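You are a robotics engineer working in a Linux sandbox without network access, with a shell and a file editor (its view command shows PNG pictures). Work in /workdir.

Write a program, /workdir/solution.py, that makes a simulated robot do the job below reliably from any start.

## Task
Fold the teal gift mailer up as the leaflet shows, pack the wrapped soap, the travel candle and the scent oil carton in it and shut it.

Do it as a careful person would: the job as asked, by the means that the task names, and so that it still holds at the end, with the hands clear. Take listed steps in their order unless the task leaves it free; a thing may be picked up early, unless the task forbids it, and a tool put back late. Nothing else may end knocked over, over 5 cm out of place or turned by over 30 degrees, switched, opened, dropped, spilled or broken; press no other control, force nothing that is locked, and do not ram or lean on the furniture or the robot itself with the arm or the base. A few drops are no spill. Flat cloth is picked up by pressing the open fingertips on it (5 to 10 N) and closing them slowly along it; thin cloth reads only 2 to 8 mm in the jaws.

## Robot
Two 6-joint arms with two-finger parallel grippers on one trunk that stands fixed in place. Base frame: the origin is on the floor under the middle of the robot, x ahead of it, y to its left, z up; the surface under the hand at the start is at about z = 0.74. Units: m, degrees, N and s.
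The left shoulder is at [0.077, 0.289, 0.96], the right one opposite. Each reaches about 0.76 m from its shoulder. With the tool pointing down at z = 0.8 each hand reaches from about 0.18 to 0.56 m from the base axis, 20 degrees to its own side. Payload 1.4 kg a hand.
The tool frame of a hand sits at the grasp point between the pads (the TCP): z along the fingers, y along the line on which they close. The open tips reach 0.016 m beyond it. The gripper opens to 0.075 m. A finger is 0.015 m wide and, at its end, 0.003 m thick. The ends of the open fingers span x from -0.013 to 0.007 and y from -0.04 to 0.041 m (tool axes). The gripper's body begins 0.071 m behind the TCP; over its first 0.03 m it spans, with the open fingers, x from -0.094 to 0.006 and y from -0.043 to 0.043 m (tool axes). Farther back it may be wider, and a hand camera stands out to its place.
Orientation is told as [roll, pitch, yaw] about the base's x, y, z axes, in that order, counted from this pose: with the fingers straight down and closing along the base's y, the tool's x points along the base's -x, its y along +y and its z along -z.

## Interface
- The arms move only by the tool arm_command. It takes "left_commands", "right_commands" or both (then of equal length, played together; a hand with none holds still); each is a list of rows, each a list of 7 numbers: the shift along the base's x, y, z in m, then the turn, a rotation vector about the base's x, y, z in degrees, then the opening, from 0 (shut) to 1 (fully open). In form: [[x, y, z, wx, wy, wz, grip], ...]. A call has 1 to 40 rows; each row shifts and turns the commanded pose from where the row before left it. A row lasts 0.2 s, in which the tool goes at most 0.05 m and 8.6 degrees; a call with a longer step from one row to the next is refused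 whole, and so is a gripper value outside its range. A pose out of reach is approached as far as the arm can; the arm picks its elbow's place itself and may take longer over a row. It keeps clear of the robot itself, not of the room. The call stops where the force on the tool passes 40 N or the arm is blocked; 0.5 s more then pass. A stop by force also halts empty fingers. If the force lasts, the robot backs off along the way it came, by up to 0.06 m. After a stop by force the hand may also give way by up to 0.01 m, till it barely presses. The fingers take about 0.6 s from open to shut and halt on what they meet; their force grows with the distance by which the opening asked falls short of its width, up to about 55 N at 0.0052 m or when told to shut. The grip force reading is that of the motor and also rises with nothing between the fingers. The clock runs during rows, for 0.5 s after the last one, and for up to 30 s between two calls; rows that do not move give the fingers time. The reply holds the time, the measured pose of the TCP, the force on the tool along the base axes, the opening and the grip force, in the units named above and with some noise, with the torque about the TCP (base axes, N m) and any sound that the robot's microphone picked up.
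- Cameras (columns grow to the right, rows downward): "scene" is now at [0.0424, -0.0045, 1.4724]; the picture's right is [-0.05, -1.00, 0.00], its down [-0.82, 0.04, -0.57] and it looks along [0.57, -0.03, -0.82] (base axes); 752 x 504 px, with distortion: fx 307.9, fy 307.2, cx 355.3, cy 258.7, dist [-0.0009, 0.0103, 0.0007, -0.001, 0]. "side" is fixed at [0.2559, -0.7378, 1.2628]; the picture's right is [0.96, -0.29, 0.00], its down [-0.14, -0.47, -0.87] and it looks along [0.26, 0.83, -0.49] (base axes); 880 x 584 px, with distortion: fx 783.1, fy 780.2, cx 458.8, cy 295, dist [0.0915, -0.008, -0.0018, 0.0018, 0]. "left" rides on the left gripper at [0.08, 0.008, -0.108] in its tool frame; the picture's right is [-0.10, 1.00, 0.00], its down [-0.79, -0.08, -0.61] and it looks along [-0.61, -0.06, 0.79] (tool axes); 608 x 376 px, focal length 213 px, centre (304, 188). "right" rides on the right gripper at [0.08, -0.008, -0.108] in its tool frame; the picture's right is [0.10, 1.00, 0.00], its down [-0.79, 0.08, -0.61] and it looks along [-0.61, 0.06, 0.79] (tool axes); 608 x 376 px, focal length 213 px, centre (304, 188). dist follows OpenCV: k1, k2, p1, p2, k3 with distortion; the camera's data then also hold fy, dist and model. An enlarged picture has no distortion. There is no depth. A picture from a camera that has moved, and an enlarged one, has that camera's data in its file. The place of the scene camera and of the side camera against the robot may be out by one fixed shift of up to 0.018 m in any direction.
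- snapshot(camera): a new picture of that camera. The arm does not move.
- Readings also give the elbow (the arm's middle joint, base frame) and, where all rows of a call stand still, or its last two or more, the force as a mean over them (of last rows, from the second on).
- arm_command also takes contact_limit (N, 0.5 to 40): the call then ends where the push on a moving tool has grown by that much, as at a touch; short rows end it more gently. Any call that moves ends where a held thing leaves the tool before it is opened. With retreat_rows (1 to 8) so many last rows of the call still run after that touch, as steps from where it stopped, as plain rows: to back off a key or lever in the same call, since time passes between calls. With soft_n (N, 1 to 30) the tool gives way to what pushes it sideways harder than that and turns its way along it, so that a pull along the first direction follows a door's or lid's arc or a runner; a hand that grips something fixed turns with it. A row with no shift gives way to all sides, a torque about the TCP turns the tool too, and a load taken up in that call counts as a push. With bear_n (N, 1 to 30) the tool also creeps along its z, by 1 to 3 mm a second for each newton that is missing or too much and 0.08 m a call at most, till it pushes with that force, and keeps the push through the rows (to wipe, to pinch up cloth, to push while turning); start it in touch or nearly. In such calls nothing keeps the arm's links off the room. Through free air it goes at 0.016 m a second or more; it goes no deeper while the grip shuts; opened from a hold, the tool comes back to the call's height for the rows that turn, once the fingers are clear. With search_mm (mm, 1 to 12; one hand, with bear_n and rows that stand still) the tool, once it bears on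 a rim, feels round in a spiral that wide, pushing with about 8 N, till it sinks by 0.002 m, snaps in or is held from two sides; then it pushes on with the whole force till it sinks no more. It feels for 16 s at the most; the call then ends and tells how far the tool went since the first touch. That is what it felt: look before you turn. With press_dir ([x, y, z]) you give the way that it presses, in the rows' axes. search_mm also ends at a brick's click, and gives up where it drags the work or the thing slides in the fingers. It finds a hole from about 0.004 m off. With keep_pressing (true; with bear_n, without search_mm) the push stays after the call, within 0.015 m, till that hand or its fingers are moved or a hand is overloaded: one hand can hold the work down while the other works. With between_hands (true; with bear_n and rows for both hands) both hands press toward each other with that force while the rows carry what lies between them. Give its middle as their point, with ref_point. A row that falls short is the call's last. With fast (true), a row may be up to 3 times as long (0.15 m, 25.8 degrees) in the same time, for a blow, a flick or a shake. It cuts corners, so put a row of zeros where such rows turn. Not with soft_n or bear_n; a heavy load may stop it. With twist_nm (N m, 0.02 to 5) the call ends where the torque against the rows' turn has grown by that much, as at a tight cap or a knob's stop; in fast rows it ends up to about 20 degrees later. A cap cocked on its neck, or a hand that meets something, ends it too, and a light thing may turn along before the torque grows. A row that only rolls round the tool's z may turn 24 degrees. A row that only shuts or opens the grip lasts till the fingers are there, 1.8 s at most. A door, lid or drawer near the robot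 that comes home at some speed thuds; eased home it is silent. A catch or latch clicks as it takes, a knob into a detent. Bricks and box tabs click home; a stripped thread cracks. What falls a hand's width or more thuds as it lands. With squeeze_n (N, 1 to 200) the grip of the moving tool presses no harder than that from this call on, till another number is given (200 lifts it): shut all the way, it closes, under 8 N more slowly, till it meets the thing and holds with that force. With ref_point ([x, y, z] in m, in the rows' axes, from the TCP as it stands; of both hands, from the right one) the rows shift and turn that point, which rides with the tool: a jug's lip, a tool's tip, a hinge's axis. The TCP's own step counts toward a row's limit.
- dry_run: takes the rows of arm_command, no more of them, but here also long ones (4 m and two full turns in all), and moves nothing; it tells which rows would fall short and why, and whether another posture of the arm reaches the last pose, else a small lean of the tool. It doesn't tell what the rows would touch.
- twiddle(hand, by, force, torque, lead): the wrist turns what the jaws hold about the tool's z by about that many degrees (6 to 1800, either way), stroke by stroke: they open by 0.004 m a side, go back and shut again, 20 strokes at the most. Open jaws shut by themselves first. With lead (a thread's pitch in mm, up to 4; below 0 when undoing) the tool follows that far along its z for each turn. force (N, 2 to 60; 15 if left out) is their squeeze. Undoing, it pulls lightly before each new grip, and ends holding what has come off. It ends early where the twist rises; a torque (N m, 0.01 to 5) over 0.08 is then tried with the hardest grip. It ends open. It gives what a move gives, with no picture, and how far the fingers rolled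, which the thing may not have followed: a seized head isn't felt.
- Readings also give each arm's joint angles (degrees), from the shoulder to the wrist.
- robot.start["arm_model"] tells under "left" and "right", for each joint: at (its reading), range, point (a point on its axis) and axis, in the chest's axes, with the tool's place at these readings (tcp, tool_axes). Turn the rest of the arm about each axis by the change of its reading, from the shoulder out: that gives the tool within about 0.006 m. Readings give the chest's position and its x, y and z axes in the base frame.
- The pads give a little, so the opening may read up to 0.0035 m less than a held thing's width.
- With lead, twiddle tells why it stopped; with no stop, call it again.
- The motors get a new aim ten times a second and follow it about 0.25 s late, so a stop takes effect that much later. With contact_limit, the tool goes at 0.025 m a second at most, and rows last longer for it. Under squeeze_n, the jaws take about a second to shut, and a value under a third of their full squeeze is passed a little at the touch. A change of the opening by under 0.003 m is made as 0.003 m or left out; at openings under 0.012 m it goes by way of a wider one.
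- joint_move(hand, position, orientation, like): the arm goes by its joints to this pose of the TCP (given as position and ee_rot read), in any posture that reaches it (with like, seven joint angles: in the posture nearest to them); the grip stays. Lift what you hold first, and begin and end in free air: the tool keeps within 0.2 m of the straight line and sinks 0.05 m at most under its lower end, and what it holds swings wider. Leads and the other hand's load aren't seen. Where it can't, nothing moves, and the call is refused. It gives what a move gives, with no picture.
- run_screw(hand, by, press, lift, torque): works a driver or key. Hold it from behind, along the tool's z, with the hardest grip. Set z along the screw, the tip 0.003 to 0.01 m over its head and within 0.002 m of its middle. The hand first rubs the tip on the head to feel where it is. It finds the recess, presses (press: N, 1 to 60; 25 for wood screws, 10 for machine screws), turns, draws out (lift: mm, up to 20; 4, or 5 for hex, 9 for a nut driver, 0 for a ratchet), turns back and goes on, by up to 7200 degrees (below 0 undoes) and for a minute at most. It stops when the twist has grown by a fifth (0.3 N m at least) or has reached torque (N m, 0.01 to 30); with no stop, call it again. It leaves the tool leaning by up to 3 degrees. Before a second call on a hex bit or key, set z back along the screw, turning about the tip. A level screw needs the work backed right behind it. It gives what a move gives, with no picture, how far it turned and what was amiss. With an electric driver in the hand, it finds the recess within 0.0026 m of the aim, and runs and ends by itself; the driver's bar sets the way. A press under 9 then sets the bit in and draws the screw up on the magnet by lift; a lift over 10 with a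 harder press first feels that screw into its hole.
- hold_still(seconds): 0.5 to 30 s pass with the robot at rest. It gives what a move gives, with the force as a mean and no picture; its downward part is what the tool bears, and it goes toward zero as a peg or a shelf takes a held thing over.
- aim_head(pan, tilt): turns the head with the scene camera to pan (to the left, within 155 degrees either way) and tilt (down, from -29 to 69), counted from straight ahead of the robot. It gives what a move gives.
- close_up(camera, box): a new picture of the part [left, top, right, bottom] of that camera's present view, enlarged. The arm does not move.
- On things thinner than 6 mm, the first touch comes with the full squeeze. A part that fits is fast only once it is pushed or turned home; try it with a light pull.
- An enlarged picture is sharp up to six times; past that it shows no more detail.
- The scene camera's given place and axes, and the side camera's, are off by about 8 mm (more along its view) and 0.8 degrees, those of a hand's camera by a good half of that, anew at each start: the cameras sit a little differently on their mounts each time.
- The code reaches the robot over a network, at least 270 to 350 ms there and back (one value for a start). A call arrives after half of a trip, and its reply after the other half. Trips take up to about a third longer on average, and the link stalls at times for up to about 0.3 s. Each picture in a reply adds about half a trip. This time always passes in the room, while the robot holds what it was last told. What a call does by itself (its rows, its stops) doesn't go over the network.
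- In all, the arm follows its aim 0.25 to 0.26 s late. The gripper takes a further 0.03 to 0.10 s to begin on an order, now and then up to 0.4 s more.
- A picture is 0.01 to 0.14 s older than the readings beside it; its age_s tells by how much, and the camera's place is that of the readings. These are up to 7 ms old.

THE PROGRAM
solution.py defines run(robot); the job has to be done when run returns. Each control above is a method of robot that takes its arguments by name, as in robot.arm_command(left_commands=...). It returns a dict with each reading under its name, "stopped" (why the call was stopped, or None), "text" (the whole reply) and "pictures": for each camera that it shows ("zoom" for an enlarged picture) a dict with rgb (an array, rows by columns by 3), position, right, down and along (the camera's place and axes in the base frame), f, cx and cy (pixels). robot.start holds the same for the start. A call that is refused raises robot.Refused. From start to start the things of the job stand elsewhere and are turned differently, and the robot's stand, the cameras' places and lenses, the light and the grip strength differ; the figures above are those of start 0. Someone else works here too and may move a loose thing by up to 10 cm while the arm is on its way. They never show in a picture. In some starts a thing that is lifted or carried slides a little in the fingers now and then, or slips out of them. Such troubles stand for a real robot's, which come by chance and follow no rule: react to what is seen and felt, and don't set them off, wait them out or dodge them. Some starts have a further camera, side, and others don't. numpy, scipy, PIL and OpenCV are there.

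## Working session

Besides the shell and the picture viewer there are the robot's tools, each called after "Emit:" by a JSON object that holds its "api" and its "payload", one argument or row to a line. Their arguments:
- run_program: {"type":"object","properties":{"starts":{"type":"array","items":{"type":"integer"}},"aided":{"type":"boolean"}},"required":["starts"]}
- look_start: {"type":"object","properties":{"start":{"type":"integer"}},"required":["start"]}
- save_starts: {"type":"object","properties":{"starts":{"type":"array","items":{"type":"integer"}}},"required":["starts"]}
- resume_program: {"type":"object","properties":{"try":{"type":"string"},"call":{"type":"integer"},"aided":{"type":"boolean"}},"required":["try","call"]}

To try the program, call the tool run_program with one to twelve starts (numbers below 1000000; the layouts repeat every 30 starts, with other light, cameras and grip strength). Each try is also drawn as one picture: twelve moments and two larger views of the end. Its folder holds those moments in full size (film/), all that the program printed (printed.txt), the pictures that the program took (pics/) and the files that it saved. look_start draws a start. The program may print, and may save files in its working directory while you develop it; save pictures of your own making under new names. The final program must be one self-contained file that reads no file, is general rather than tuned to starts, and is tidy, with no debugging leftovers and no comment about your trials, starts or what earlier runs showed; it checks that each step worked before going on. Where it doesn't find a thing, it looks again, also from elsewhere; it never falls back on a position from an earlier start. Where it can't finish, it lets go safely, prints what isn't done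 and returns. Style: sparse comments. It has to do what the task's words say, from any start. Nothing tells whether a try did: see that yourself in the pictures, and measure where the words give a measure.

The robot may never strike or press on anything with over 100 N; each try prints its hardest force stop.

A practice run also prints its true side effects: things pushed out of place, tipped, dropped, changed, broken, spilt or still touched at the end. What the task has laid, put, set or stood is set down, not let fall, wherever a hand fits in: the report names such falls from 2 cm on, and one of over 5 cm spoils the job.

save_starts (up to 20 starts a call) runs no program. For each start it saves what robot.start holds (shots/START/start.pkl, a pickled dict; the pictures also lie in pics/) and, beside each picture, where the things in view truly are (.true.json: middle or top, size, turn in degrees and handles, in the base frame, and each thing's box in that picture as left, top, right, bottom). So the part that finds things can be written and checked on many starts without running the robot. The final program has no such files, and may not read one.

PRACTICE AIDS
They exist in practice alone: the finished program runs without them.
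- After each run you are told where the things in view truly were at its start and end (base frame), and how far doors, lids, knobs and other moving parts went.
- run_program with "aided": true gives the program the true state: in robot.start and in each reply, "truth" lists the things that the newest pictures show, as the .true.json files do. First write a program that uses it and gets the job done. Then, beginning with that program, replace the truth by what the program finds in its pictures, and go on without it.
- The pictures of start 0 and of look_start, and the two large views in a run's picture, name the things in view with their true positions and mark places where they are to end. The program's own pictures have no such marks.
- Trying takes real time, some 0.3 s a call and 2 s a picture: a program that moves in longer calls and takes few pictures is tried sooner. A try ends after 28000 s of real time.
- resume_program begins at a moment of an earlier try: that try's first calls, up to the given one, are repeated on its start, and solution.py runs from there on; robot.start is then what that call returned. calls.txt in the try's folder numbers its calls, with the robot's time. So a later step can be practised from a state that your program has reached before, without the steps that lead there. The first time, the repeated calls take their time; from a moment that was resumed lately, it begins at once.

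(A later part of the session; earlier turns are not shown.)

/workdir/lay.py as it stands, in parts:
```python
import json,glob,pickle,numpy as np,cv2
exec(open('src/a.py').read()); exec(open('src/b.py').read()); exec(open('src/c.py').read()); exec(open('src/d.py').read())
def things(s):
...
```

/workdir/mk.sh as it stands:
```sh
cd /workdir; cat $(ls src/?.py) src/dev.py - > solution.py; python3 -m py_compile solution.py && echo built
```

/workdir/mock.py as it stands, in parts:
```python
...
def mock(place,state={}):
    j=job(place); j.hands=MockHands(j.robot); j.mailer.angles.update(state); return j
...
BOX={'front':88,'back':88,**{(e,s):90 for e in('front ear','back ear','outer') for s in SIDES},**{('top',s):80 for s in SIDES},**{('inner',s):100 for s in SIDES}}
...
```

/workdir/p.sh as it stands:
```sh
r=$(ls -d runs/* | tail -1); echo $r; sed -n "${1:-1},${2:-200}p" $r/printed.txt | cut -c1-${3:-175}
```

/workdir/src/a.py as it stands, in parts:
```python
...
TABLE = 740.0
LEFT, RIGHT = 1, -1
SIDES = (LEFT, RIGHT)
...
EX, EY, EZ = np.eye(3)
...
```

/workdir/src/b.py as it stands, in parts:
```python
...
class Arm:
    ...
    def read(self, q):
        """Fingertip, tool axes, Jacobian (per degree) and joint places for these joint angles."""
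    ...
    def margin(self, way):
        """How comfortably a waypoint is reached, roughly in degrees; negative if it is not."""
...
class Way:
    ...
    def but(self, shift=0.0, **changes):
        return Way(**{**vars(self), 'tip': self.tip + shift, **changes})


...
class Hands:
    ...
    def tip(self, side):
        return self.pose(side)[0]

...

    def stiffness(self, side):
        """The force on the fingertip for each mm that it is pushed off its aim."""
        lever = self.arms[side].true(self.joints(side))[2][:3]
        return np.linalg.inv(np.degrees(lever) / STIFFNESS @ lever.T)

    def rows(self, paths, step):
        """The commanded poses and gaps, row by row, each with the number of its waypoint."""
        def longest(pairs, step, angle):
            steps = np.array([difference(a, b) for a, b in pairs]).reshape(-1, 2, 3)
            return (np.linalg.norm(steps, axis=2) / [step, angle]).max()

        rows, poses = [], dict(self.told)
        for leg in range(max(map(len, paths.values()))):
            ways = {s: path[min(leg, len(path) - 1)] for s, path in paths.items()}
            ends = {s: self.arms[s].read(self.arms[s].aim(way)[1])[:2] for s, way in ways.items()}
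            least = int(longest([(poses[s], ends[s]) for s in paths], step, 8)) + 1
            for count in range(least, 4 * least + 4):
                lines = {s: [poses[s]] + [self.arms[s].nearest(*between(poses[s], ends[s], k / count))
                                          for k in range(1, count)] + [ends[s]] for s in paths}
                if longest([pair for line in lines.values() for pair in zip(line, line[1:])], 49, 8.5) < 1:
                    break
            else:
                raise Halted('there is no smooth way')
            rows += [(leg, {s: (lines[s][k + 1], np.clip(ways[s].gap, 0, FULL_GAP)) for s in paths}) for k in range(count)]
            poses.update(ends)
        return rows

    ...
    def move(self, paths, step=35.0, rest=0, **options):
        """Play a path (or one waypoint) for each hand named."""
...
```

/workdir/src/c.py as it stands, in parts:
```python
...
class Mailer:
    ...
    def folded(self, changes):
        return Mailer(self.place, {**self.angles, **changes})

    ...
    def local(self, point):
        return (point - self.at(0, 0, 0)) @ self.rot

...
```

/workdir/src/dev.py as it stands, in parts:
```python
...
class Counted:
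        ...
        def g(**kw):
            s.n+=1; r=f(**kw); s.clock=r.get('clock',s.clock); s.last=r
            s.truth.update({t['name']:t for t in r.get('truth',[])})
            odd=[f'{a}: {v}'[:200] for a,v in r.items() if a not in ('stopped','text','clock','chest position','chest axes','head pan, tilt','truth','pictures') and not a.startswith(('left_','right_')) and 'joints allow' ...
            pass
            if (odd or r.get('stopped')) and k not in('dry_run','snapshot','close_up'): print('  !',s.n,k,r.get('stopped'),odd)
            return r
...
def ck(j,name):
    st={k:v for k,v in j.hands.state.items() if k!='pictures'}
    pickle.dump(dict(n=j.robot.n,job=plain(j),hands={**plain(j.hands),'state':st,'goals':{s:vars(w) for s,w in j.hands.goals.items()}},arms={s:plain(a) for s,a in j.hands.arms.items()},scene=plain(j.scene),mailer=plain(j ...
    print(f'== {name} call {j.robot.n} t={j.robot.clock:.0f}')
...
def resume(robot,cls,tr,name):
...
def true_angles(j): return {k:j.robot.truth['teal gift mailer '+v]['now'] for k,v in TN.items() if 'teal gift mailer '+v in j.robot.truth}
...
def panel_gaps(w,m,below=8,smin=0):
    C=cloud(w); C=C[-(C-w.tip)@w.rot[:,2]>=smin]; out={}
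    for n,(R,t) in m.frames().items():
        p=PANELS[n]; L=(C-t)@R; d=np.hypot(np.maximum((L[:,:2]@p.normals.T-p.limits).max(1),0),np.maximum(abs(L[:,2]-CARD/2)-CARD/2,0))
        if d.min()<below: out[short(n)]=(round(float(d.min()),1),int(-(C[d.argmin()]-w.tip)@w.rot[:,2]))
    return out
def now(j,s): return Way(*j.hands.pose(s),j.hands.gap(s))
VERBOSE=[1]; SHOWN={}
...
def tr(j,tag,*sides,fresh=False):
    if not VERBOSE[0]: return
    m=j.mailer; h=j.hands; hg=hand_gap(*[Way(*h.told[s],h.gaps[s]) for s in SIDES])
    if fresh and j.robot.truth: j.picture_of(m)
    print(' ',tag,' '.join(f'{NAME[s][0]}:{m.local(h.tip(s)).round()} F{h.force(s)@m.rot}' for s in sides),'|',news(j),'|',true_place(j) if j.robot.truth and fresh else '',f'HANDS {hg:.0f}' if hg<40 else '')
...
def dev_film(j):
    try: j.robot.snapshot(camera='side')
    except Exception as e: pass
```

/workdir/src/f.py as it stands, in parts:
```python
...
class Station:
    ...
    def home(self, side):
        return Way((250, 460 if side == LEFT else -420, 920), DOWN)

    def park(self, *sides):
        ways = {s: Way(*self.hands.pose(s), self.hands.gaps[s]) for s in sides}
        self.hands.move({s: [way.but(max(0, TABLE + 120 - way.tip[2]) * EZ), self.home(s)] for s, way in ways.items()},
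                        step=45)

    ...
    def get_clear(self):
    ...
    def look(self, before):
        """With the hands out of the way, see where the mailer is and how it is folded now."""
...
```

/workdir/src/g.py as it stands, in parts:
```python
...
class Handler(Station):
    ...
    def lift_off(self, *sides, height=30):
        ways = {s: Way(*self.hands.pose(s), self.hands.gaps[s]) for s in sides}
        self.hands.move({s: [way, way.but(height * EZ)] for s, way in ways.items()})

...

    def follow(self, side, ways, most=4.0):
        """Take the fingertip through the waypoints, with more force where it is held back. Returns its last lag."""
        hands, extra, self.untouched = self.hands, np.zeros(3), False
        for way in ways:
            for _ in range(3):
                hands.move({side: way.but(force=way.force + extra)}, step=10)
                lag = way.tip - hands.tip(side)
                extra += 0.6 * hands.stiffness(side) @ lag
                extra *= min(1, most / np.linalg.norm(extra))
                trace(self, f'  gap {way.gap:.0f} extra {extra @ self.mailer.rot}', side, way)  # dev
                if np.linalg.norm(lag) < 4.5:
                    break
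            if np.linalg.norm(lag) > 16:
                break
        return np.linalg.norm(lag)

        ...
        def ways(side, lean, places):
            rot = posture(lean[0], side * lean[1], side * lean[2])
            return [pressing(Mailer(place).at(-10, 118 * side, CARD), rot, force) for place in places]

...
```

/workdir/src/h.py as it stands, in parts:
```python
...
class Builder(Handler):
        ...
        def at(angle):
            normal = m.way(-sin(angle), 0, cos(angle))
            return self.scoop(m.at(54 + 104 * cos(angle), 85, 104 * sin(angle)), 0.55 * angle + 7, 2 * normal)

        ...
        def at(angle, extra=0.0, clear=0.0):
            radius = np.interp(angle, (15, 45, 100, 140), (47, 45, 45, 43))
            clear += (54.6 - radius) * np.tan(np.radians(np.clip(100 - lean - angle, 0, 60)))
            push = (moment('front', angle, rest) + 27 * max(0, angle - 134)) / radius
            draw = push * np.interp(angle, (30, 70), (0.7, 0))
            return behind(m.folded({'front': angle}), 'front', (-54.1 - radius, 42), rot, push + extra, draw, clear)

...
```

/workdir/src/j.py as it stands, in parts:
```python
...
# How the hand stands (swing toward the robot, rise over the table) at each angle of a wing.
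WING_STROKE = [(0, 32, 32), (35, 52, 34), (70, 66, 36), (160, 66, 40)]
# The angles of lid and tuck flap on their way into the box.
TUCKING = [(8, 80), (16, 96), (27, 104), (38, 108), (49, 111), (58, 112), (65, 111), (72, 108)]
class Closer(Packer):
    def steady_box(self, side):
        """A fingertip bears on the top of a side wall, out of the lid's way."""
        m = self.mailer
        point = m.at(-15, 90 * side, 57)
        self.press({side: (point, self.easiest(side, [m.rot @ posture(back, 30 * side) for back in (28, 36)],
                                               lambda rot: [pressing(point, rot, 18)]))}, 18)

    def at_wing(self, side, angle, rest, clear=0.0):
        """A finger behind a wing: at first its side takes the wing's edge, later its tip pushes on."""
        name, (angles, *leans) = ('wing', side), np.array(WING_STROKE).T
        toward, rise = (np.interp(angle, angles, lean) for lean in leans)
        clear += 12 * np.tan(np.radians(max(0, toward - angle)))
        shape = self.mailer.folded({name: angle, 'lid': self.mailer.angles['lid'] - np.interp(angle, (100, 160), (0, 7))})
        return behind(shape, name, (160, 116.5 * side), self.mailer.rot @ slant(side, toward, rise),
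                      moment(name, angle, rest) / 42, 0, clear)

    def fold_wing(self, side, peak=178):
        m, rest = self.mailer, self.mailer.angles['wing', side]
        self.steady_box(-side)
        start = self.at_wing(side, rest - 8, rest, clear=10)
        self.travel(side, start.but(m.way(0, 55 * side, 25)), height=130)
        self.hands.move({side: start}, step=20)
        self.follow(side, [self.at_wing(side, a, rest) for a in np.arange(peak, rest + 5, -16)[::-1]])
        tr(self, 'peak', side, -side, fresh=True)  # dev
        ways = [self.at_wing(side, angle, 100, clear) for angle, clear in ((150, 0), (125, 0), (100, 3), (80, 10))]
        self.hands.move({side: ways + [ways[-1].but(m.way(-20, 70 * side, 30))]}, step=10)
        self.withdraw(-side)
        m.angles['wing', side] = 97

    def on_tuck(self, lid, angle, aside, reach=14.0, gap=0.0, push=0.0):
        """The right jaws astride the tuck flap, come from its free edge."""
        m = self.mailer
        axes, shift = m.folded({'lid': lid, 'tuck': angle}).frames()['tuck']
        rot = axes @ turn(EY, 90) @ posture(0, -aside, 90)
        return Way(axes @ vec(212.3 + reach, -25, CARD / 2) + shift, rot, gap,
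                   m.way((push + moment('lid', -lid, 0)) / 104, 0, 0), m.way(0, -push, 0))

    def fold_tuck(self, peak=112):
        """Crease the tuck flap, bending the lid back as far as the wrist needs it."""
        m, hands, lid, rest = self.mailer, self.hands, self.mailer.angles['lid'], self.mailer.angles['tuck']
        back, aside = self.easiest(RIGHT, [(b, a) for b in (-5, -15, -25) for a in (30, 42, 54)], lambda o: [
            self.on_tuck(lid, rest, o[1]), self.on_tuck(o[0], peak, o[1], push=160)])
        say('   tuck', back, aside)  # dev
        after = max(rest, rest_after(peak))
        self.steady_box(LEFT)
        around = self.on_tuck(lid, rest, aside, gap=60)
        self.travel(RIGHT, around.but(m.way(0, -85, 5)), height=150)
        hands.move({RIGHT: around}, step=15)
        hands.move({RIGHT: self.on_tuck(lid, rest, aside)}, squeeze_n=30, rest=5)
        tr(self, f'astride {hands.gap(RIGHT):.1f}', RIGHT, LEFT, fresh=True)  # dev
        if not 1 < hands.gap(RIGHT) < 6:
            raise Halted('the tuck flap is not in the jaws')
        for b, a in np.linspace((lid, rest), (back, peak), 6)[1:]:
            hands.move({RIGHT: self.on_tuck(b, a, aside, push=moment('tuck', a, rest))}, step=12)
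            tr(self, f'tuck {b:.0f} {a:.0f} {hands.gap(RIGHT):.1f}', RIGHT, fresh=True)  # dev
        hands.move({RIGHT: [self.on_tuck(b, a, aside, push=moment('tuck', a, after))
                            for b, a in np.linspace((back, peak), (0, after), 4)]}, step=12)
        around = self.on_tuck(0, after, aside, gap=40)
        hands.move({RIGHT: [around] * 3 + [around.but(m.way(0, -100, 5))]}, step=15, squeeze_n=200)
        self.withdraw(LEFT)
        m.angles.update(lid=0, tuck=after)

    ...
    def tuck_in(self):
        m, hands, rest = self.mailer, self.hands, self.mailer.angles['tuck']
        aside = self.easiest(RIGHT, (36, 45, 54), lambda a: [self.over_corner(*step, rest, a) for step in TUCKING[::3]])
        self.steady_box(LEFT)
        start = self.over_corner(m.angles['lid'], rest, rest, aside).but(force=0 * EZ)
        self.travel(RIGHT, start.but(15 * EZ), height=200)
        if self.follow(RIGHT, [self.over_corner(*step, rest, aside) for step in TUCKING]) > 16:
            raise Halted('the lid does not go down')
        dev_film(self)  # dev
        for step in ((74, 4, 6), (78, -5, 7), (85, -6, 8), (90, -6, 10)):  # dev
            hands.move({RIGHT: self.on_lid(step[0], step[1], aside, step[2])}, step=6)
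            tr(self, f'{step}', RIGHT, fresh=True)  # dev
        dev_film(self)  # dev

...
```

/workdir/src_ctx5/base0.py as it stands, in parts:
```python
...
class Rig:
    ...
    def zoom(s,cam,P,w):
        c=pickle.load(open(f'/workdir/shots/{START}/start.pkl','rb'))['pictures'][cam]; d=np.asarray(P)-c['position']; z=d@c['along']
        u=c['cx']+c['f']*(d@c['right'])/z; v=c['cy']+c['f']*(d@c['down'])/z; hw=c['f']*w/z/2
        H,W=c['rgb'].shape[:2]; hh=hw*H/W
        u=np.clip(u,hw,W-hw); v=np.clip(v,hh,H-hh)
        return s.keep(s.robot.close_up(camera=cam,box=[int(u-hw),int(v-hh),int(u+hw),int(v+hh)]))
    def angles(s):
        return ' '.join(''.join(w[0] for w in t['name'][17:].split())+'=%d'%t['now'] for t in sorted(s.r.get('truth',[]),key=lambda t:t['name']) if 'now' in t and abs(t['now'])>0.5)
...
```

```bash
cd /workdir && sh p.sh 1 44 150 | sed 's/  */ /g'
```

```text
runs/057_start3
 look 301 [406.6 58.8 1.3] 0.51/140 front=89 back=89 Lfrea=90 Lbaea=90 Lou=90 Lto=80 Lin=100 Lwi=7 Rfrea=90 Rbaea=90 Rou=90 Rto=80 Rin=100 | off [
== fold_wing-1 call 301 t=0
 gap 0 extra [-0.9 -1.7 1.7] lag [ 4.6 -2.6 7.9] r:[ 54. -117. 99.] F[-2.2 -0.6 1.3] | front=89 back=89 lid=-1 Lfrea=90 Lbaea=90 Lou=90 Lto=8
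 gap 0 extra [-1.2 -2.5 2.7] lag [ 4.8 -0.9 7. ] r:[ 54. -118. 100.] F[-3. -1.6 2.7] | Rwi=12 | [405. 39. -1.] 
 gap 0 extra [-1.1 -2.5 2.9] lag [3.7 0.2 5.2] r:[ 55. -119. 102.] F[-2.6 -1.4 3.1] | Rwi=10 | [404. 39. -1.] 
 gap 0 extra [-1.4 -2.1 2.9] lag [-3.6 3.6 -0.3] r:[ 51. -121. 108.] F[-2.1 0.6 2.1] | Lto=86 Lin=94 Rwi=15 | [403. 39. -1.] 
 gap 0 extra [-1.2 -1.3 2.6] lag [-2.5 3.5 -0.5] r:[ 50. -121. 108.] F[-2.3 1.1 1.4] | | [403. 39. -1.] 
 gap 0 extra [-1.5 -0.7 2.3] lag [-6.8 4.9 -3.8] r:[ 43. -117. 111.] F[-2.2 2.3 1.2] | Lto=88 Lin=93 Rwi=32 | [403. 39. -1.] 
 gap 0 extra [-1.8 -1.9 2.7] lag [ 3.1 -7. -2.1] r:[ 33. -105. 110.] F[-3.9 -0.9 3.2] | Rwi=52 | [404. 39. -1.] 
 gap 0 extra [-1.7 -2.6 2.6] lag [ 3.5 -6.1 -1.3] r:[ 33. -106. 109.] F[-3.5 -1.6 3.2] | | [404. 39. -1.] 
 gap 0 extra [-2.1 -2.4 2.5] lag [-2.2 -0.2 0.1] r:[ 30. -104. 108.] F[-4.3 -1.6 4. ] | Rwi=62 | [404. 39. -1.] 
 gap 0 extra [-2.6 -1.8 2.4] lag [-5.7 5.5 -0. ] r:[ 29. -100. 108.] F[-4.6 -0.2 3.3] | lid=4 Rwi=67 | [404. 39. -1.] 
 gap 0 extra [-3. -1.4 2.2] lag [-6.8 4.6 -3.4] r:[ 30. -99. 111.] F[-4.2 1.1 2.4] | lid=4 | [403. 39. -1.] 
 gap 0 extra [-3.3 -1. 2.1] lag [-6. 4.6 -2.3] r:[ 29. -99. 110.] F[-4.8 1.4 2.5] | | [403. 40. -2.] 
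 gap 0 extra [-3.3 0.4 1.5] lag [-7.2 9.9 -1.5] r:[ 28. -94. 110.] F[-2.7 3.7 0.7] | lid=6 Lto=89 Lin=92 Rwi=84 | [403. 40. -2.] 
 gap 0 extra [-2.7 -2. 2.2] lag [ 14.9 -17.5 0.8] r:[ 6. -67. 107.] F[-2.3 -0.6 2.7] | lid=-1 Rwi=58 | [403. 40. -2.] 
 gap 0 extra [-2.1 -2.9 1.8] lag [ 4.3 -13.8 -6.7] r:[ 17. -70. 115.] F[-2.2 -2.3 2.3] | Rwi=56 | [403. 40. -2.] 
 gap 0 extra [-1.5 -2.5 0.8] lag [-3.2 -3.8 -9. ] r:[ 27. -69. 118.] F[ 0.1 0.1 -0.1] | Rwi=49 | [403. 40. -2.] 
 gap 0 extra [-1.5 -2.6 0.4] lag [-3. -2.6 -6.1] r:[ 27. -70. 115.] F[-0.2 -0.1 0.1] | Rwi=48 | [403. 40. -2.] 
 gap 0 extra [-2.3 -3.1 0.9] lag [-2.5 -0.8 -2.2] r:[ 26. -72. 111.] F[-1. -0.8 0.8] | Rwi=46 | [403. 40. -2.] 
 gap 0 extra [-2.7 -2.8 1.1] lag [-2.5 3.8 1.2] r:[ 33. -66. 108.] F[-1.4 -1.1 1.1] | Rwi=42 | [403. 40. -2.] 
 gap 0 extra [-2.8 -2.5 1.4] lag [-2.3 0.9 -0.3] r:[ 33. -64. 110.] F[-2.1 -1.4 1.7] | Rwi=43 | [403. 40. -2.] 
 gap 0 extra [-2.7 -2.1 1. ] lag [-3.1 2.1 -2.4] r:[ 43. -56. 112.] F[-0.3 -0.3 0.4] | lid=-3 Rwi=37 | [403. 40. -2.] 
 gap 0 extra [-2.7 -1.6 0.9] lag [-0.9 4.1 1.9] r:[ 51. -53. 107.] F[-0.8 -0.8 0.6] | lid=-4 Rwi=31 | [403. 40. -2.] 
 gap 0 extra [-2.9 -1.5 1.1] lag [-0.4 2.5 2. ] r:[ 51. -52. 106.] F[-0.8 -0.6 1. ] | | [403. 40. -2.] 
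 gap 0 extra [-2. -0.8 0.5] lag [2. 1.8 1.9] r:[ 56. -49. 105.] F[ 0.4 -0.4 0.1] | back=88 lid=-7 | [403. 40. -2.] 
 peak r:[ 56. -49. 105.] F[ 0.4 -0.4 0.1] l:[-13. 85. 63.] F[ -0.3 0.9 -18.2] | | [403. 40. -2.] 
 look 358 [404.4 56.3 -1.2] 0.51/139 Rwi=43 | off [ 1.4 16.3 0.8] Lto 80!=88 Lin 100!=92 Rto 80!=85
 REST (-1,) 7.4 43.1 -1.5 0.2
== fold_wing1 call 358 t=795
 gap 0 extra [-0.1 1. 1.2] lag [8. 3.4 8.3] l:[ 52. 116. 99.] F[-2.2 0.8 0.5] | back=89 lid=-1 Lou=90 Lto=88 Lwi=24 Rwi=43 | [403. 40. -1.
 gap 0 extra [0.1 1.4 2. ] lag [6.3 1.3 7. ] l:[ 53. 118. 100.] F[-1.6 0.8 1.1] | Lwi=21 | [403. 40. -1.] 
 gap 0 extra [0.3 1.7 2.4] lag [4.5 1.6 3.7] l:[ 55. 118. 103.] F[-1.7 1.2 1.8] | Lwi=18 | [403. 40. -1.] 
 gap 0 extra [-0.5 2. 2.7] lag [-3.7 -1. -1.6] l:[ 52. 119. 109.] F[-2.5 0.4 0.9] | Lwi=24 Rou=90 | [402. 40. -1.] 
 gap 0 extra [-1.2 2. 2.7] lag [-6.1 -2.7 -4.2] l:[ 43. 115. 112.] F[-1.7 -0.9 0.4] | Lwi=37 | [402. 40. -1.] 
 gap 0 extra [-1.6 2. 2.7] lag [-3.8 -0.9 -3.4] l:[ 41. 113. 111.] F[-2.6 -0.6 0.3] | Lwi=40 | [402. 40. -1.] 
 gap 0 extra [-1.4 1.9 2.3] lag [-0.7 0.6 -2.1] l:[ 38. 112. 110.] F[-2.7 -0.3 0.7] | Lwi=44 | [402. 40. -1.] 
 gap 0 extra [-1.5 2.2 2.3] lag [-0.6 1.9 -2.1] l:[ 29. 102. 110.] F[-3. 0.2 1.5] | lid=2 Lwi=62 | [402. 40. -1.] 
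 gap 0 extra [-2.1 1.8 2.3] lag [-5.7 -4.1 -3.4] l:[ 29. 99. 112.] F[-2.5 -1.1 0.8] | lid=3 Lwi=68 | [402. 39. -1.] 
 gap 0 extra [-2.8 1.6 2.3] lag [-6.4 -3.4 -4.4] l:[ 30. 98. 113.] F[-4.1 -0.9 1.6] | Lwi=69 | [402. 39. -1.] 
 gap 0 extra [-3. 1.5 2.3] lag [-2.2 -1.1 -1.7] l:[ 26. 96. 110.] F[-4.2 -0.8 1.9] | Lwi=77 | [402. 39. -1.] 
 gap 0 extra [-2.4 2.2 2.3] lag [6.3 6.6 2.4] l:[ 15. 77. 106.] F[-2.8 0.8 2.2] | lid=-0 Lwi=111 Rou=90 | [402. 39. -1.] 
 gap 0 extra [-2.2 2.5 2.2] lag [3.3 5.6 1. ] l:[ 18. 78. 107.] F[-2.9 1.7 2.8] | Lwi=112 | [402. 39. -1.] 
 gap 0 extra [-2. 2.7 2.2] lag [2.8 5.3 0.4] l:[ 19. 79. 108.] F[-2.7 1.8 2.7] | | [402. 39. -1.] 
```

```bash
cd /workdir && sh p.sh 45 80 170 | sed 's/  */ /g'; python3 - <<'E'
from PIL import Image
im=Image.open('/workdir/runs/057_start3/pics/'+sorted(f for f in __import__('os').listdir('/workdir/runs/057_start3/pics') if f.endswith('zoom.png'))[0]); print(im.size)
import glob
fs=sorted(glob.glob('/workdir/runs/057_start3/pics/*zoom.png')); print(len(fs),fs[0],fs[-1])
E
```

```text
runs/057_start3
 gap 0 extra [-1.5 2.4 1.6] lag [-0.5 0.9 -2.4] l:[ 25. 72. 112.] F[-0.4 0.1 0.8] | lid=-2 Lwi=124 | [402. 39. -1.] 
 gap 0 extra [-1.3 2.2 1.2] lag [-1.7 -0.1 -2.4] l:[ 33. 63. 112.] F[-0.7 0.6 0.7] | lid=-3 Lwi=141 | [402. 39. -1.] 
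 gap 0 extra [-1.1 1.7 0.9] lag [-1.8 -2.6 -0.8] l:[ 42. 57. 110.] F[0.4 0.4 0.2] | lid=-4 Lwi=155 | [402. 39. -1.] 
 gap 0 extra [-0.7 0.9 0.5] lag [-0.4 -4.1 1.5] l:[ 51. 53. 107.] F[ 1.2 0.2 -0.4] | lid=-6 Lwi=169 | [402. 39. -1.] 
 gap 0 extra [ 0.2 -0. -0.1] lag [ 1.3 -4.2 2.8] l:[ 58. 51. 104.] F[ 2.2 -0. -1.1] | back=86 lid=-9 Lwi=172 | [402. 39. -1.] 
 gap 0 extra [-0. -0. 0.2] lag [ 0.6 -1.4 2.3] l:[ 58. 48. 105.] F[ 1.8 0.3 -0.5] | | [402. 39. -1.] 
 peak l:[ 58. 48. 105.] F[ 1.8 0.3 -0.5] r:[-11. -91. 61.] F[ -0.3 0.2 -18.3] | | [402. 39. -1.] 
 look 407 [402.9 56.8 -0.6] 0.49/127 Lto=88 Lin=92 Lwi=101 | off [ 0.9 17.8 0.4] Rto 80!=86
 REST (1,) 101.0 43.1 -1.5 0.2
== fold_tuck call 407 t=860
 tuck -25 30
 look 422 [403.3 57.2 0.1] 0.45/148 lid=-3 tuck=56 Rwi=40 | off [-0.7 18.2 0.1] Lto 88!=93 Lin 92!=87 Rto 80!=86
 REST () 101.0 43.1 -3.3 56.4
== bent call 422 t=899
 gap 37 extra [-0.2 -0.2 0.6] lag [0.3 1. 4. ] r:[ 26. -2. 163.] F[-0.4 -0.3 -1.9] | back=91 lid=9 tuck=87 Lou=90 Lto=93 Lin=87 Lwi=101 | [404. 39. 0.] 
 gap 39 extra [-0.7 -0.2 0.9] lag [-5. 1.4 0.1] r:[ 18. -3. 150.] F[ 0.2 -0.3 -3.5] | lid=15 tuck=103 | [404. 39. 0.] 
 gap 39 extra [-1.1 -0.2 1.1] lag [-3.5 0.8 0.3] r:[ 17. -2. 149.] F[-0.1 -0.3 -3.2] | lid=15 | [404. 39. 0.] 
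 gap 42 extra [-1.4 -0.1 0.8] lag [-5.8 0.1 -3.4] r:[ 6. -2. 135.] F[ 0.3 0.1 -3.7] | lid=20 tuck=111 | [404. 39. 0.] 
 gap 42 extra [-1.8 0.1 0.7] lag [-5.5 -0.1 -2.9] r:[ 6. -1. 135.] F[-0. 0.1 -3.8] | | [404. 39. 0.] 
 gap 42 extra [-2.1 0.1 0.6] lag [-4.4 -0.4 -2.1] r:[ 5. -1. 134.] F[-0.4 0.1 -3.8] | | [404. 39. 0.] 
 gap 46 extra [-2.6 0.5 -0.5] lag [-11.4 -1.9 -9.9] r:[ 3. 0. 124.] F[-0.3 1. -5.2] | lid=23 tuck=117 Rto=87 | [404. 39. 0.] 
 gap 46 extra [-3.1 0.8 -1.5] lag [-10.8 -2. -9.5] r:[ 3. 0. 124.] F[-1. 1.1 -6.1] | Rwi=44 | [404. 39. 0.] 
 gap 46 extra [-3.3 1. -2. ] lag [-9.8 -2.1 -8.1] r:[ 2. 1. 122.] F[-1.7 1.2 -6.5] | lid=24 Rto=89 Rwi=45 | [404. 39. 0.] 
 gap 52 extra [-2.7 1.1 -2.7] lag [-15.2 -5.1 -16.1] r:[ 4. 3. 112.] F[-1.7 1.9 -8.5] | | [404. 39. 0.] 
 gap 52 extra [-2.5 1. -3. ] lag [-15.9 -5. -14.8] r:[ 4. 3. 111.] F[-1.2 1.8 -8.7] | Rwi=46 | [404. 39. 0.] 
 gap 52 extra [-2.3 0.9 -3.1] lag [-16. -5.1 -14.8] r:[ 4. 3. 111.] F[-1.1 1.8 -8.8] | | [404. 39. 0.] 
HALTED the lid does not go down
== in call 449 t=935
 off r:[ 5. 1. 136.] F[-1.9 -2.3 4.4] | lid=13 tuck=99 Rwi=48 | [400. 37. -3.] 
 look 454 [403.3 57.2 0.1] 0.00/0 lid=36 tuck=78 Lwi=18 | off [ 147.3 421.2 -269.9] lid 36!=14 tuck 78!=117 Lto 88!=92 Lwi 18!=101 Rto 80!=90 Rin 100!=90 Rwi 40!=48
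 look 456 [276. 40. 36.1] 0.00/0 lid=120 tuck=56 Lwi=103 Rwi=54 | off [ 20. 404. -233.9] lid 120!=14 tuck 56!=117 Lto 88!=92 Rto 80!=90 Rin 100!=90 Rwi 54!=48
 look 458 [272. 48. 24.1] 0.00/0 lid=36 tuck=78 Rwi=40 | off [ 16. 412. -245.9] lid 36!=14 tuck 78!=117 Lto 88!=92 Rto 80!=90 Rin 100!=90 Rwi 40!=48
 look 460 [280. -16. 3.1] 0.00/0 | off [ 24. 348. -266.9] lid 36!=14 tuck 78!=117 Lto 88!=92 Rto 80!=90 Rin 100!=90 Rwi 40!=48
Traceback (most recent call last):
(752, 503)
68 /workdir/runs/057_start3/pics/356_zoom.png /workdir/runs/057_start3/pics/521_zoom.png
```

```bash
cd /workdir
python3 - <<'E'
s=open('src/b.py').read()
a=s.index("    def stiffness"); b=s.index("    def rows(")
s=s[:a]+s[b:]
open('src/b.py','w').write(s)
s=open('src/g.py').read()
s=s.replace("""                extra += 0.6 * hands.stiffness(side) @ lag
                extra *= min(1, most / np.linalg.norm(extra))
""","""                extra = np.clip(extra + 0.11 * lag, -most, most)
""").replace("def follow(self, side, ways, most=4.0)","def follow(self, side, ways, most)").replace("if np.linalg.norm(lag) < 4.5:","if np.linalg.norm(lag) < 5.5:")
open('src/g.py','w').write(s)
s=open('src/f.py').read()
s=s.replace("""        self.hands.move({s: [way.but(max(0, TABLE + 120 - way.tip[2]) * EZ), self.home(s)] for s, way in ways.items()},
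                        step=45)""","""        self.hands.move({s: [way.but(max(0, TABLE + 120 - way.tip[2]) * EZ), self.home(s).but(gap=way.gap)]
                         for s, way in ways.items()}, step=45)""")
open('src/f.py','w').write(s)
s=open('src/j.py').read()
s=s.replace("m.at(-15, 90 * side, 57)","m.at(-15, 91 * side, 57)")
s=s.replace("clear += 12 * np.tan","clear += 13 * np.tan").replace("(160, 116.5 * side)","(158, 115 * side)").replace("rest) / 42, 0, clear)","rest) / 50, 0, clear)")
s=s.replace("rest + 5, -16)[::-1]])","rest + 5, -20)[::-1]], 2)")
s=s.replace("for step in TUCKING]) > 16","for step in TUCKING], 3.5) > 16")
s=s.replace("for b in (-5, -15, -25) for a in (30, 42, 54)]","for b in (-28,) for a in (30, 42, 54)]")
s=s.replace("(0, after), 4)]}","(-14, after), 4)]}").replace("around = self.on_tuck(0, after, aside, gap=40)","around = self.on_tuck(-14, after, aside, gap=40)").replace("m.angles.update(lid=0, tuck=after)","m.angles.update(lid=-10, tuck=after)")
s=s.replace("(70, 66, 36), (160, 66, 40)]","(70, 60, 32), (120, 55, 30), (160, 55, 28)]")
open('src/j.py','w').write(s)
E
cat > t10.py <<'E'
from mock import *
for place in ((400,56,1),(420,120,2),(420,200,4)):
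  j=mock(place,{**BOX,'lid':-9,'tuck':58}); m=j.mailer
  print(place)
  for a in (-8,20,40,60,90,120,150,172):
    w=j.at_wing(RIGHT,a,0); mm=m.folded({('wing',-1):a,'lid':-9-np.interp(a,(100,160),(0,7))})
    print(a,m.local(w.tip),panel_gaps(w,mm,14,10) if place[1]<60 else '',[round(j.hands.arms[s].margin(j.at_wing(s,a,0))) for s in SIDES])
E
python3 t10.py
```

```text
(400, 56, 1)
-8 [  88.4 -112.    99.7] {'Rwi': (0.0, 17)} [39, 49]
20 [  67.5 -117.9  103.8] {'Rwi': (0.0, 12)} [39, 43]
40 [  53.4 -114.9  106.6] {'Rwi': (0.0, 11)} [29, 35]
60 [  41.4 -105.9  108.9] {'Rwi': (0.0, 12)} [23, 30]
90 [ 32.7 -88.9 110.6] {'Rwi': (2.6, 12)} [20, 28]
120 [ 37.3 -68.6 110.9] {'Rwi': (7.5, 12)} [23, 29]
150 [ 53.  -53.7 108.2] {'Rwi': (9.9, 11)} [27, 28]
172 [ 63.7 -49.2 105.1] {'lid': (7.7, 12), 'Rwi': (5.5, 12)} [29, 28]
(420, 120, 2)
-8 [  88.4 -112.    99.7]  [34, 49]
20 [  67.5 -117.9  103.8]  [40, 40]
40 [  53.4 -114.9  106.6]  [35, 32]
60 [  41.4 -105.9  108.9]  [28, 27]
90 [ 32.7 -88.9 110.6]  [24, 25]
120 [ 37.3 -68.6 110.9]  [26, 26]
150 [ 53.  -53.7 108.2]  [29, 26]
172 [ 63.7 -49.2 105.1]  [32, 26]
(420, 200, 4)
-8 [  88.4 -112.    99.7]  [30, 45]
20 [  67.5 -117.9  103.8]  [34, 36]
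40 [  53.4 -114.9  106.6]  [40, 28]
60 [  41.4 -105.9  108.9]  [33, 23]
90 [ 32.7 -88.9 110.6]  [28, 22]
120 [ 37.3 -68.6 110.9]  [29, 23]
150 [ 53.  -53.7 108.2]  [31, 23]
172 [ 63.7 -49.2 105.1]  [33, 23]
```

```bash
cd /workdir && sh mk.sh <<'E'
def run(robot):
    j=resume(robot,Job,'052_start3','end'); CHEAT[0]=8; VERBOSE[0]=3
    j.mailer.angles.update(front=89,back=89); j.look(j.mailer)
    def do(f,*a):
        j.untouched=False; ck(j,f.__name__+str(a[0] if a else '')); f(*a); j.park(*SIDES); j.look(j.mailer.folded({})); t=true_angles(j); print('   REST',a,t['wing',1],t['wing',-1],t['lid'],t['tuck']); return t
    VERBOSE[0]=0; do(j.fold_tuck); VERBOSE[0]=3
    do(j.fold_wing,RIGHT); t=do(j.fold_wing,LEFT)
    ck(j,'bent')
    if min(t['wing',1],t['wing',-1])<85: return
    try: j.tuck_in()
    except Halted as e: print('HALTED',e); return
    ck(j,'in'); j.lift_off(RIGHT,height=40); tr(j,'off',RIGHT,fresh=True); j.get_clear(); j.mailer.angles.update(lid=88,tuck=88); j.look(j.mailer.folded({})); dev_film(j)
    ck(j,'end')
E
```

```text
built
```

Emit:
{"api": "resume_program", "payload": {
  "try": "052_start3",
  "call": 300,
  "aided": true
}}

```text
start 3: the program ran to its end; ended at 935 s after 137 calls; force stops 0; side effects: none; picture: runs/058_start3/film.png
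truly, at the start (base frame, m): teal gift mailer middle [0.424, 0.196, 0.741], turned -98.0 degrees; wrapped soap middle [0.323, -0.21, 0.759], turned -77.0 degrees; teal gift mailer inside top [0.428, 0.195, 0.743], turned -98.0 degrees; travel candle middle [0.413, -0.198, 0.761], turned -80.0 degrees; scent oil carton middle [0.495, -0.176, 0.761], turned -85.0 degrees; teal gift mailer right front ear middle [0.33, 0.094, 0.741], turned to -0.0 degrees (shut 90.0, open 0.0); teal gift mailer right outer wall middle [0.408, 0.076, 0.741], turned to -0.0 degrees (shut 90.0, open 0.0); teal gift mailer right wall top middle [0.404, 0.045, 0.741], turned to 0.0 degrees (shut 90.0, open 0.0); teal gift mailer front wall middle [0.344, 0.207, 0.741], turned to 0.0 degrees (shut 90.0, open 0.0); teal gift mailer right inner wall middle [0.4, 0.015, 0.741], turned to 0.0 degrees (shut 90.0, open 0.0); teal gift mailer right back ear middle [0.489, 0.073, 0.741], turned to 0.0 degrees (shut 90.0, open 0.0); teal gift mailer back wall middle [0.505, 0.185, 0.741], turned to -0.0 degrees (shut 90.0, open 0.0); teal gift mailer left front ear middle [0.36, 0.319, 0.741], turned to -0.0 degrees (shut 90.0, open 0.0); teal gift mailer left outer wall middle [0.44, 0.316, 0.741], turned to -0.0 degrees (shut 90.0, open 0.0); teal gift mailer right lid wing middle [0.572, 0.073, 0.741], turned to 0.0 degrees (shut 90.0, open 0.0); teal gift mailer left wall top middle [0.444, 0.346, 0.741], turned to 0.0 degrees (shut 90.0, open 0.0)
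truly, at the end (base frame, m): teal gift mailer middle [0.411, 0.035, 0.741], turned -91.0 degrees; wrapped soap middle [0.412, 0.038, 0.753], turned 1.0 degrees; teal gift mailer inside top [0.415, 0.035, 0.743], turned -91.0 degrees; travel candle middle [0.412, -0.011, 0.755], turned -18.0 degrees; scent oil carton middle [0.408, 0.089, 0.755], turned 178.0 degrees; gift goods board middle [0.412, -0.194, 0.744], turned -80.0 degrees; teal gift mailer left front ear middle [0.382, 0.126, 0.768], turned to 89.5 degrees (shut 90.0, open 0.0); teal gift mailer left wall top middle [0.413, 0.125, 0.797], turned to 85.5 degrees (shut 90.0, open 0.0); teal gift mailer left outer wall middle [0.413, 0.128, 0.769], turned to 89.5 degrees (shut 90.0, open 0.0); teal gift mailer left inner wall middle [0.413, 0.121, 0.77], turned to 93.7 degrees (shut 90.0, open 0.0); teal gift mailer left lid wing middle [0.413, 0.114, 0.774], turned to 97.2 degrees (shut 90.0, open 0.0); teal gift mailer right wall top middle [0.408, -0.055, 0.797], turned to 85.5 degrees (shut 90.0, open 0.0); teal gift mailer right front ear middle [0.378, -0.054, 0.768], turned to 89.5 degrees (shut 90.0, open 0.0); teal gift mailer right outer wall middle [0.408, -0.059, 0.769], turned to 89.5 degrees (shut 90.0, open 0.0); teal gift mailer right inner wall middle [0.409, -0.051, 0.77], turned to 93.7 degrees (shut 90.0, open 0.0); teal gift mailer front wall middle [0.356, 0.036, 0.769], turned to 89.3 degrees (shut 90.0, open 0.0)
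truly, parts that move: teal gift mailer right front ear turns from 90 (shut) to 0 (open) degrees: -0 at the start, -0 to 90 on the way, 89.5 at the end; teal gift mailer right outer wall turns from 90 (shut) to 0 (open) degrees: -0 at the start, -0 to 90.5 on the way, 89.5 at the end; teal gift mailer right wall top turns from 90 (shut) to 0 (open) degrees: 0 at the start, 0 to 85.5 on the way, 85.5 at the end; teal gift mailer front wall turns from 90 (shut) to 0 (open) degrees: 0 at the start, 0 to 89.5 on the way, 89.3 at the end; teal gift mailer right inner wall turns from 90 (shut) to 0 (open) degrees: 0 at the start, 0 to 94 on the way, 93.7 at the end; teal gift mailer right back ear turns from 90 (shut) to 0 (open) degrees: 0 at the start, 0 to 90 on the way, 89.5 at the end; teal gift mailer back wall turns from 90 (shut) to 0 (open) degrees: -0 at the start, -0 to 91.4 on the way, 91 at the end; teal gift mailer left front ear turns from 90 (shut) to 0 (open) degrees: -0 at the start, -0 to 90.1 on the way, 89.5 at the end
 0.9] lag [-0.6 -3.7  2. ] l:[ 55.  55. 105.] F[ 2.5 -1.4 -1.3] | lid=-12 Lwi=161 | [407.  38.   0.] 
    gap 0 extra [-0.8  0.4  0.7] lag [-1.1 -2.  -1.7] l:[ 65.  51. 106.] F[ 2.3 -0.8 -1.1] | back=87 lid=-16 Lwi=172 | [407.  38.   0.] 
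  peak l:[ 65.  51. 106.] F[ 2.3 -0.8 -1.1] r:[-12. -89.  61.] F[ -0.9  -0.9 -17. ] |  | [407.  38.   0.] 
  look 394 [406.5  56.5   0.4] 0.52/141 tuck=134 Lwi=98 Rwi=90 | off [-0.5 18.5  0.4] Lto 80!=86 Lin 100!=94 Rto 80!=86 Rin 100!=94
   REST (1,) 97.3 98.6 -7.5 56.2
== bent call 394 t=874
    gap 37 extra [-0.3 -0.4 -0.2] lag [-2.8 -3.8 -1.4] r:[ 29.   3. 169.] F[-1.2 -0.8  0. ] | back=91 lid=12 tuck=69 Lwi=97 | [410.  35.  -1.] 
    gap 39 extra [ 0.5 -1.  -0.4] lag [ 7.1 -4.9 -2. ] r:[  6.   4. 152.] F[-0.7 -0.7 -1.3] | lid=26 tuck=74 | [410.  35.  -1.] 
    gap 39 extra [ 1.1 -1.3 -0.6] lag [ 5.3 -3.3 -1.8] r:[  8.   2. 152.] F[-0.1 -1.1 -1.7] |  | [410.  35.  -1.] 
    gap 39 extra [ 1.6 -1.7 -0.6] lag [ 4.8 -3.  -0.6] r:[  9.   2. 150.] F[ 0.2 -1.7 -1.4] | tuck=76 | [410.  35.  -1.] 
    gap 42 extra [ 1.9 -2.  -0.9] lag [ 3.3 -3.3 -2. ] r:[ -3.   2. 134.] F[ 0.9 -1.5 -2.4] | lid=35 tuck=89 | [410.  35.  -1.] 
    gap 46 extra [ 2.3 -1.8 -0.8] lag [3.5 2.4 0.7] r:[-11.  -4. 114.] F[ 0.8 -1.2 -3.1] | lid=41 tuck=99 | [410.  35.  -1.] 
    gap 52 extra [ 2.6 -1.4 -0.9] lag [ 2.3  3.3 -1.2] r:[-14.  -5.  97.] F[ 1.4 -0.3 -4.7] | lid=50 tuck=101 | [410.  35.  -1.] 
    gap 55 extra [ 2.6 -1.1 -1.2] lag [ 0.6  2.6 -2.5] r:[-14.  -4.  88.] F[ 1.5  0.1 -5.4] | lid=57 tuck=105 | [410.  35.  -1.] 
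    gap 59 extra [ 2.5 -0.8 -1.4] lag [-1.7  2.7 -1.5] r:[-12.  -5.  80.] F[ 1.3 -0.1 -5.5] | lid=63 tuck=106 | [410.  35.  -1.] 
    gap 65 extra [ 2.  -0.5 -1.8] lag [-4.3  2.8 -3.9] r:[-9. -5. 74.] F[ 1.1  0.7 -7. ] | lid=65 | [411.  35.  -1.] 
    gap 65 extra [ 1.6 -0.2 -2.1] lag [-3.7  2.4 -2.8] r:[-10.  -5.  73.] F[ 0.5  0.7 -6.8] | lid=67 | [411.  35.  -1.] 
  (74, 4, 6) r:[-16.  -4.  62.] F[-3.1 -0.4 -2.8] | lid=84 tuck=95 | [411.  35.  -1.] 
  (78, -5, 7) r:[-17.  -7.  64.] F[-2.6  0.2 -4.2] | lid=87 tuck=92 | [411.  35.  -1.] 
  (85, -6, 8) r:[-16.  -7.  62.] F[-1.9  0.5 -6.1] | lid=91 tuck=88 | [410.  35.  -1.] 
  (90, -6, 10) r:[-15.  -7.  63.] F[-1.   1.3 -9.7] |  | [410.  35.  -1.] 
== in call 429 t=919
  off r:[-14.  -6.  97.] F[-0.1 -1.   1.9] |  | [410.  35.  -1.] 
  look 436 [410.1  53.   -1. ] 0.54/135 lid=150 tuck=88 | off [-0.9 18.   0. ] Lto 80!=86 Lin 100!=94 Rto 80!=86 Rin 100!=94
== end call 437 t=934
```

```bash
cd /workdir && sh p.sh 2 40 150 | sed 's/  */ /g'
```

```text
runs/058_start3
== fold_tuck call 301 t=0
 tuck -28 30
 look 316 [408.1 57.6 1.7] 0.50/167 lid=-7 tuck=55 | off [ 1.1 17.6 0.7] Rto 80!=85
 REST () 7.4 0.0 -7.9 56.3
== fold_wing-1 call 316 t=763
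 gap 0 extra [ 0.2 -0.2 0.5] lag [ 1.7 -1.6 5. ] r:[ 64. -116. 99.] F[-1.7 -0.1 1.3] | front=89 back=89 lid=-8 tuck=56 Lfrea=90 Lbaea=90 Lou=
 gap 0 extra [ 0.4 -0.3 1.1] lag [ 1.5 -1.2 5. ] r:[ 64. -117. 99.] F[-2.4 -0.8 2.4] | Rwi=13 | [408. 39. 1.] 
 gap 0 extra [-0. -0.3 1.1] lag [-3.5 0.2 0.2] r:[ 55. -116. 106.] F[-1.8 0.5 2.3] | Lto=85 Lin=95 Rwi=25 | [407. 39. 0.] 
 gap 0 extra [-0.3 -0.5 1.2] lag [-2.1 -2.4 0.2] r:[ 41. -104. 108.] F[-2.8 -0.6 2.9] | Rwi=51 | [407. 39. 0.] 
 gap 0 extra [-1. -0. 1.2] lag [-6.5 4.6 0.3] r:[ 38. -101. 109.] F[-2.2 1.2 2. ] | Rwi=59 | [407. 39. 0.] 
 gap 0 extra [-1.8 0.1 0.8] lag [-7.8 1.6 -3.8] r:[ 39. -98. 113.] F[-4.7 0.2 2.6] | lid=-1 Rwi=61 | [407. 39. 0.] 
 gap 0 extra [-2. 0.3 0.6] lag [-5.4 2. -1.3] r:[ 37. -99. 110.] F[-4.9 0.8 2.6] | lid=1 | [407. 39. 0.] 
 gap 0 extra [-2. 0.6 0.6] lag [-3.6 2.4 0. ] r:[ 32. -86. 109.] F[-4.1 1.4 2.3] | lid=-7 Lin=94 Rwi=114 | [407. 39. 0.] 
 gap 0 extra [-0.8 -0.9 0.5] lag [ 10.5 -13.7 -0.9] r:[ 23. -56. 111.] F[-0.8 -1. 1.7] | lid=-9 Rwi=127 | [407. 39. 0.] 
 gap 0 extra [-0.5 -1.6 0.5] lag [ 3. -6.3 0.1] r:[ 30. -64. 110.] F[-1.5 -2. 2.3] | Rwi=129 | [407. 39. 0.] 
 gap 0 extra [-0.5 -1.9 0.5] lag [-0.2 -2.7 -0.4] r:[ 33. -67. 110.] F[-1.1 -1.7 2. ] | | [407. 39. 0.] 
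 gap 0 extra [-0.9 -1.4 0.7] lag [-3.7 5.1 1.5] r:[ 46. -63. 108.] F[1.3 0.7 0.1] | lid=-11 Rwi=145 | [407. 39. 0.] 
 gap 0 extra [-1.2 -1.2 0.8] lag [-2.1 1.2 1.3] r:[ 45. -60. 108.] F[-0.6 -0.7 1.4] | | [407. 39. 0.] 
 gap 0 extra [-1.2 -1.2 0.9] lag [-0.2 -0.1 0.6] r:[ 54. -52. 107.] F[-0.1 -1.1 1. ] | Rwi=165 | [407. 39. 0.] 
 gap 0 extra [-1.2 -1.3 0.9] lag [ 0.2 -0.4 0.3] r:[ 63. -48. 104.] F[ 0.3 -1.6 0.6] | back=87 lid=-16 Rwi=172 | [407. 39. 0.] 
 peak r:[ 63. -48. 104.] F[ 0.3 -1.6 0.6] l:[-14. 86. 64.] F[ -0.4 1. -18.4] | | [407. 39. 0.] 
 look 355 [407.6 55.5 -0. ] 0.47/157 Lwi=10 Rwi=97 | off [ 0.6 16.5 -0. ] Lto 80!=86 Lin 100!=94 Lwi 10!=7 Rto 80!=85 Rin 100!=94
 REST (-1,) 7.4 98.6 -7.5 56.2
== fold_wing1 call 355 t=818
 gap 0 extra [0.4 0.2 0.6] lag [3.7 1.5 5.4] l:[ 62. 116. 99.] F[-1.2 0.3 0.6] | back=89 lid=-8 Lou=90 Lwi=19 Rou=90 Rwi=99 | [407. 39. 0.] 
 gap 0 extra [0.5 0.3 0.8] lag [1.1 1.1 2.1] l:[ 65. 117. 102.] F[-1.4 0.5 0.8] | Lwi=17 | [407. 39. 0.] 
 gap 0 extra [0.4 0.3 0.9] lag [-1.1 -0.3 0.9] l:[ 53. 116. 105.] F[-1.3 -0.8 0.9] | Lwi=32 | [407. 39. 0.] 
 gap 0 extra [0.3 0.5 1. ] lag [-1. 2.4 0.6] l:[ 40. 104. 108.] F[-2.6 0.4 2.3] | Lwi=55 | [407. 39. 0.] 
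 gap 0 extra [-0.4 -0. 1. ] lag [-6.3 -5.1 0.1] l:[ 38. 102. 109.] F[-0.9 -2. 0.8] | Lwi=60 | [407. 39. 0.] 
 gap 0 extra [-1. -0.4 0.9] lag [-5.6 -3.3 -0.9] l:[ 38. 100. 110.] F[-2.7 -1.7 1.4] | Lwi=63 | [407. 39. 0.] 
 gap 0 extra [-1.3 -0.3 0.8] lag [-2.5 0.9 -0.9] l:[ 35. 96. 110.] F[-4.1 -0.7 1.7] | Lwi=74 | [407. 38. 0.] 
 gap 0 extra [-0.8 0.4 0.8] lag [ 4.2 6. -0.4] l:[ 25. 77. 110.] F[-3.2 0.4 1.8] | lid=-6 Lwi=112 Rou=90 | [407. 38. 0.] 
 gap 0 extra [-0.2 1.4 0.6] lag [ 5.6 9.3 -1.6] l:[ 23. 74. 111.] F[-1.8 1.4 1.3] | Lwi=113 | [407. 38. 0.] 
 gap 0 extra [-0.1 1.8 0.4] lag [ 0.6 4.1 -2. ] l:[ 28. 79. 112.] F[-1.7 1.3 0.8] | Lwi=111 | [407. 38. 0.] 
 gap 0 extra [-0.4 1.2 0.6] lag [-2.7 -5.8 1.8] l:[ 36. 76. 108.] F[ 1.4 -1.8 -0.9] | lid=-8 Lwi=121 | [407. 38. 0.] 
 gap 0 extra [-0.5 1.1 0.6] lag [-0.4 -0.8 0.6] l:[ 34. 71. 110.] F[-0.2 -0.5 0.2] | Lwi=124 | [407. 38. 0.] 
 gap 0 extra [-0.6 1. 0.7] lag [-0.7 -1.1 0.4] l:[ 44. 59. 109.] F[ 0.7 -0.4 -0.2] | lid=-9 Lwi=144 | [407. 38. 0.] 
 gap 0 extra [-0.6 0.6 0.9] lag [-0.6 -3.7 2. ] l:[ 55. 55. 105.] F[ 2.5 -1.4 -1.3] | lid=-12 Lwi=161 | [407. 38. 0.] 
 gap 0 extra [-0.8 0.4 0.7] lag [-1.1 -2. -1.7] l:[ 65. 51. 106.] F[ 2.3 -0.8 -1.1] | back=87 lid=-16 Lwi=172 | [407. 38. 0.] 
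```

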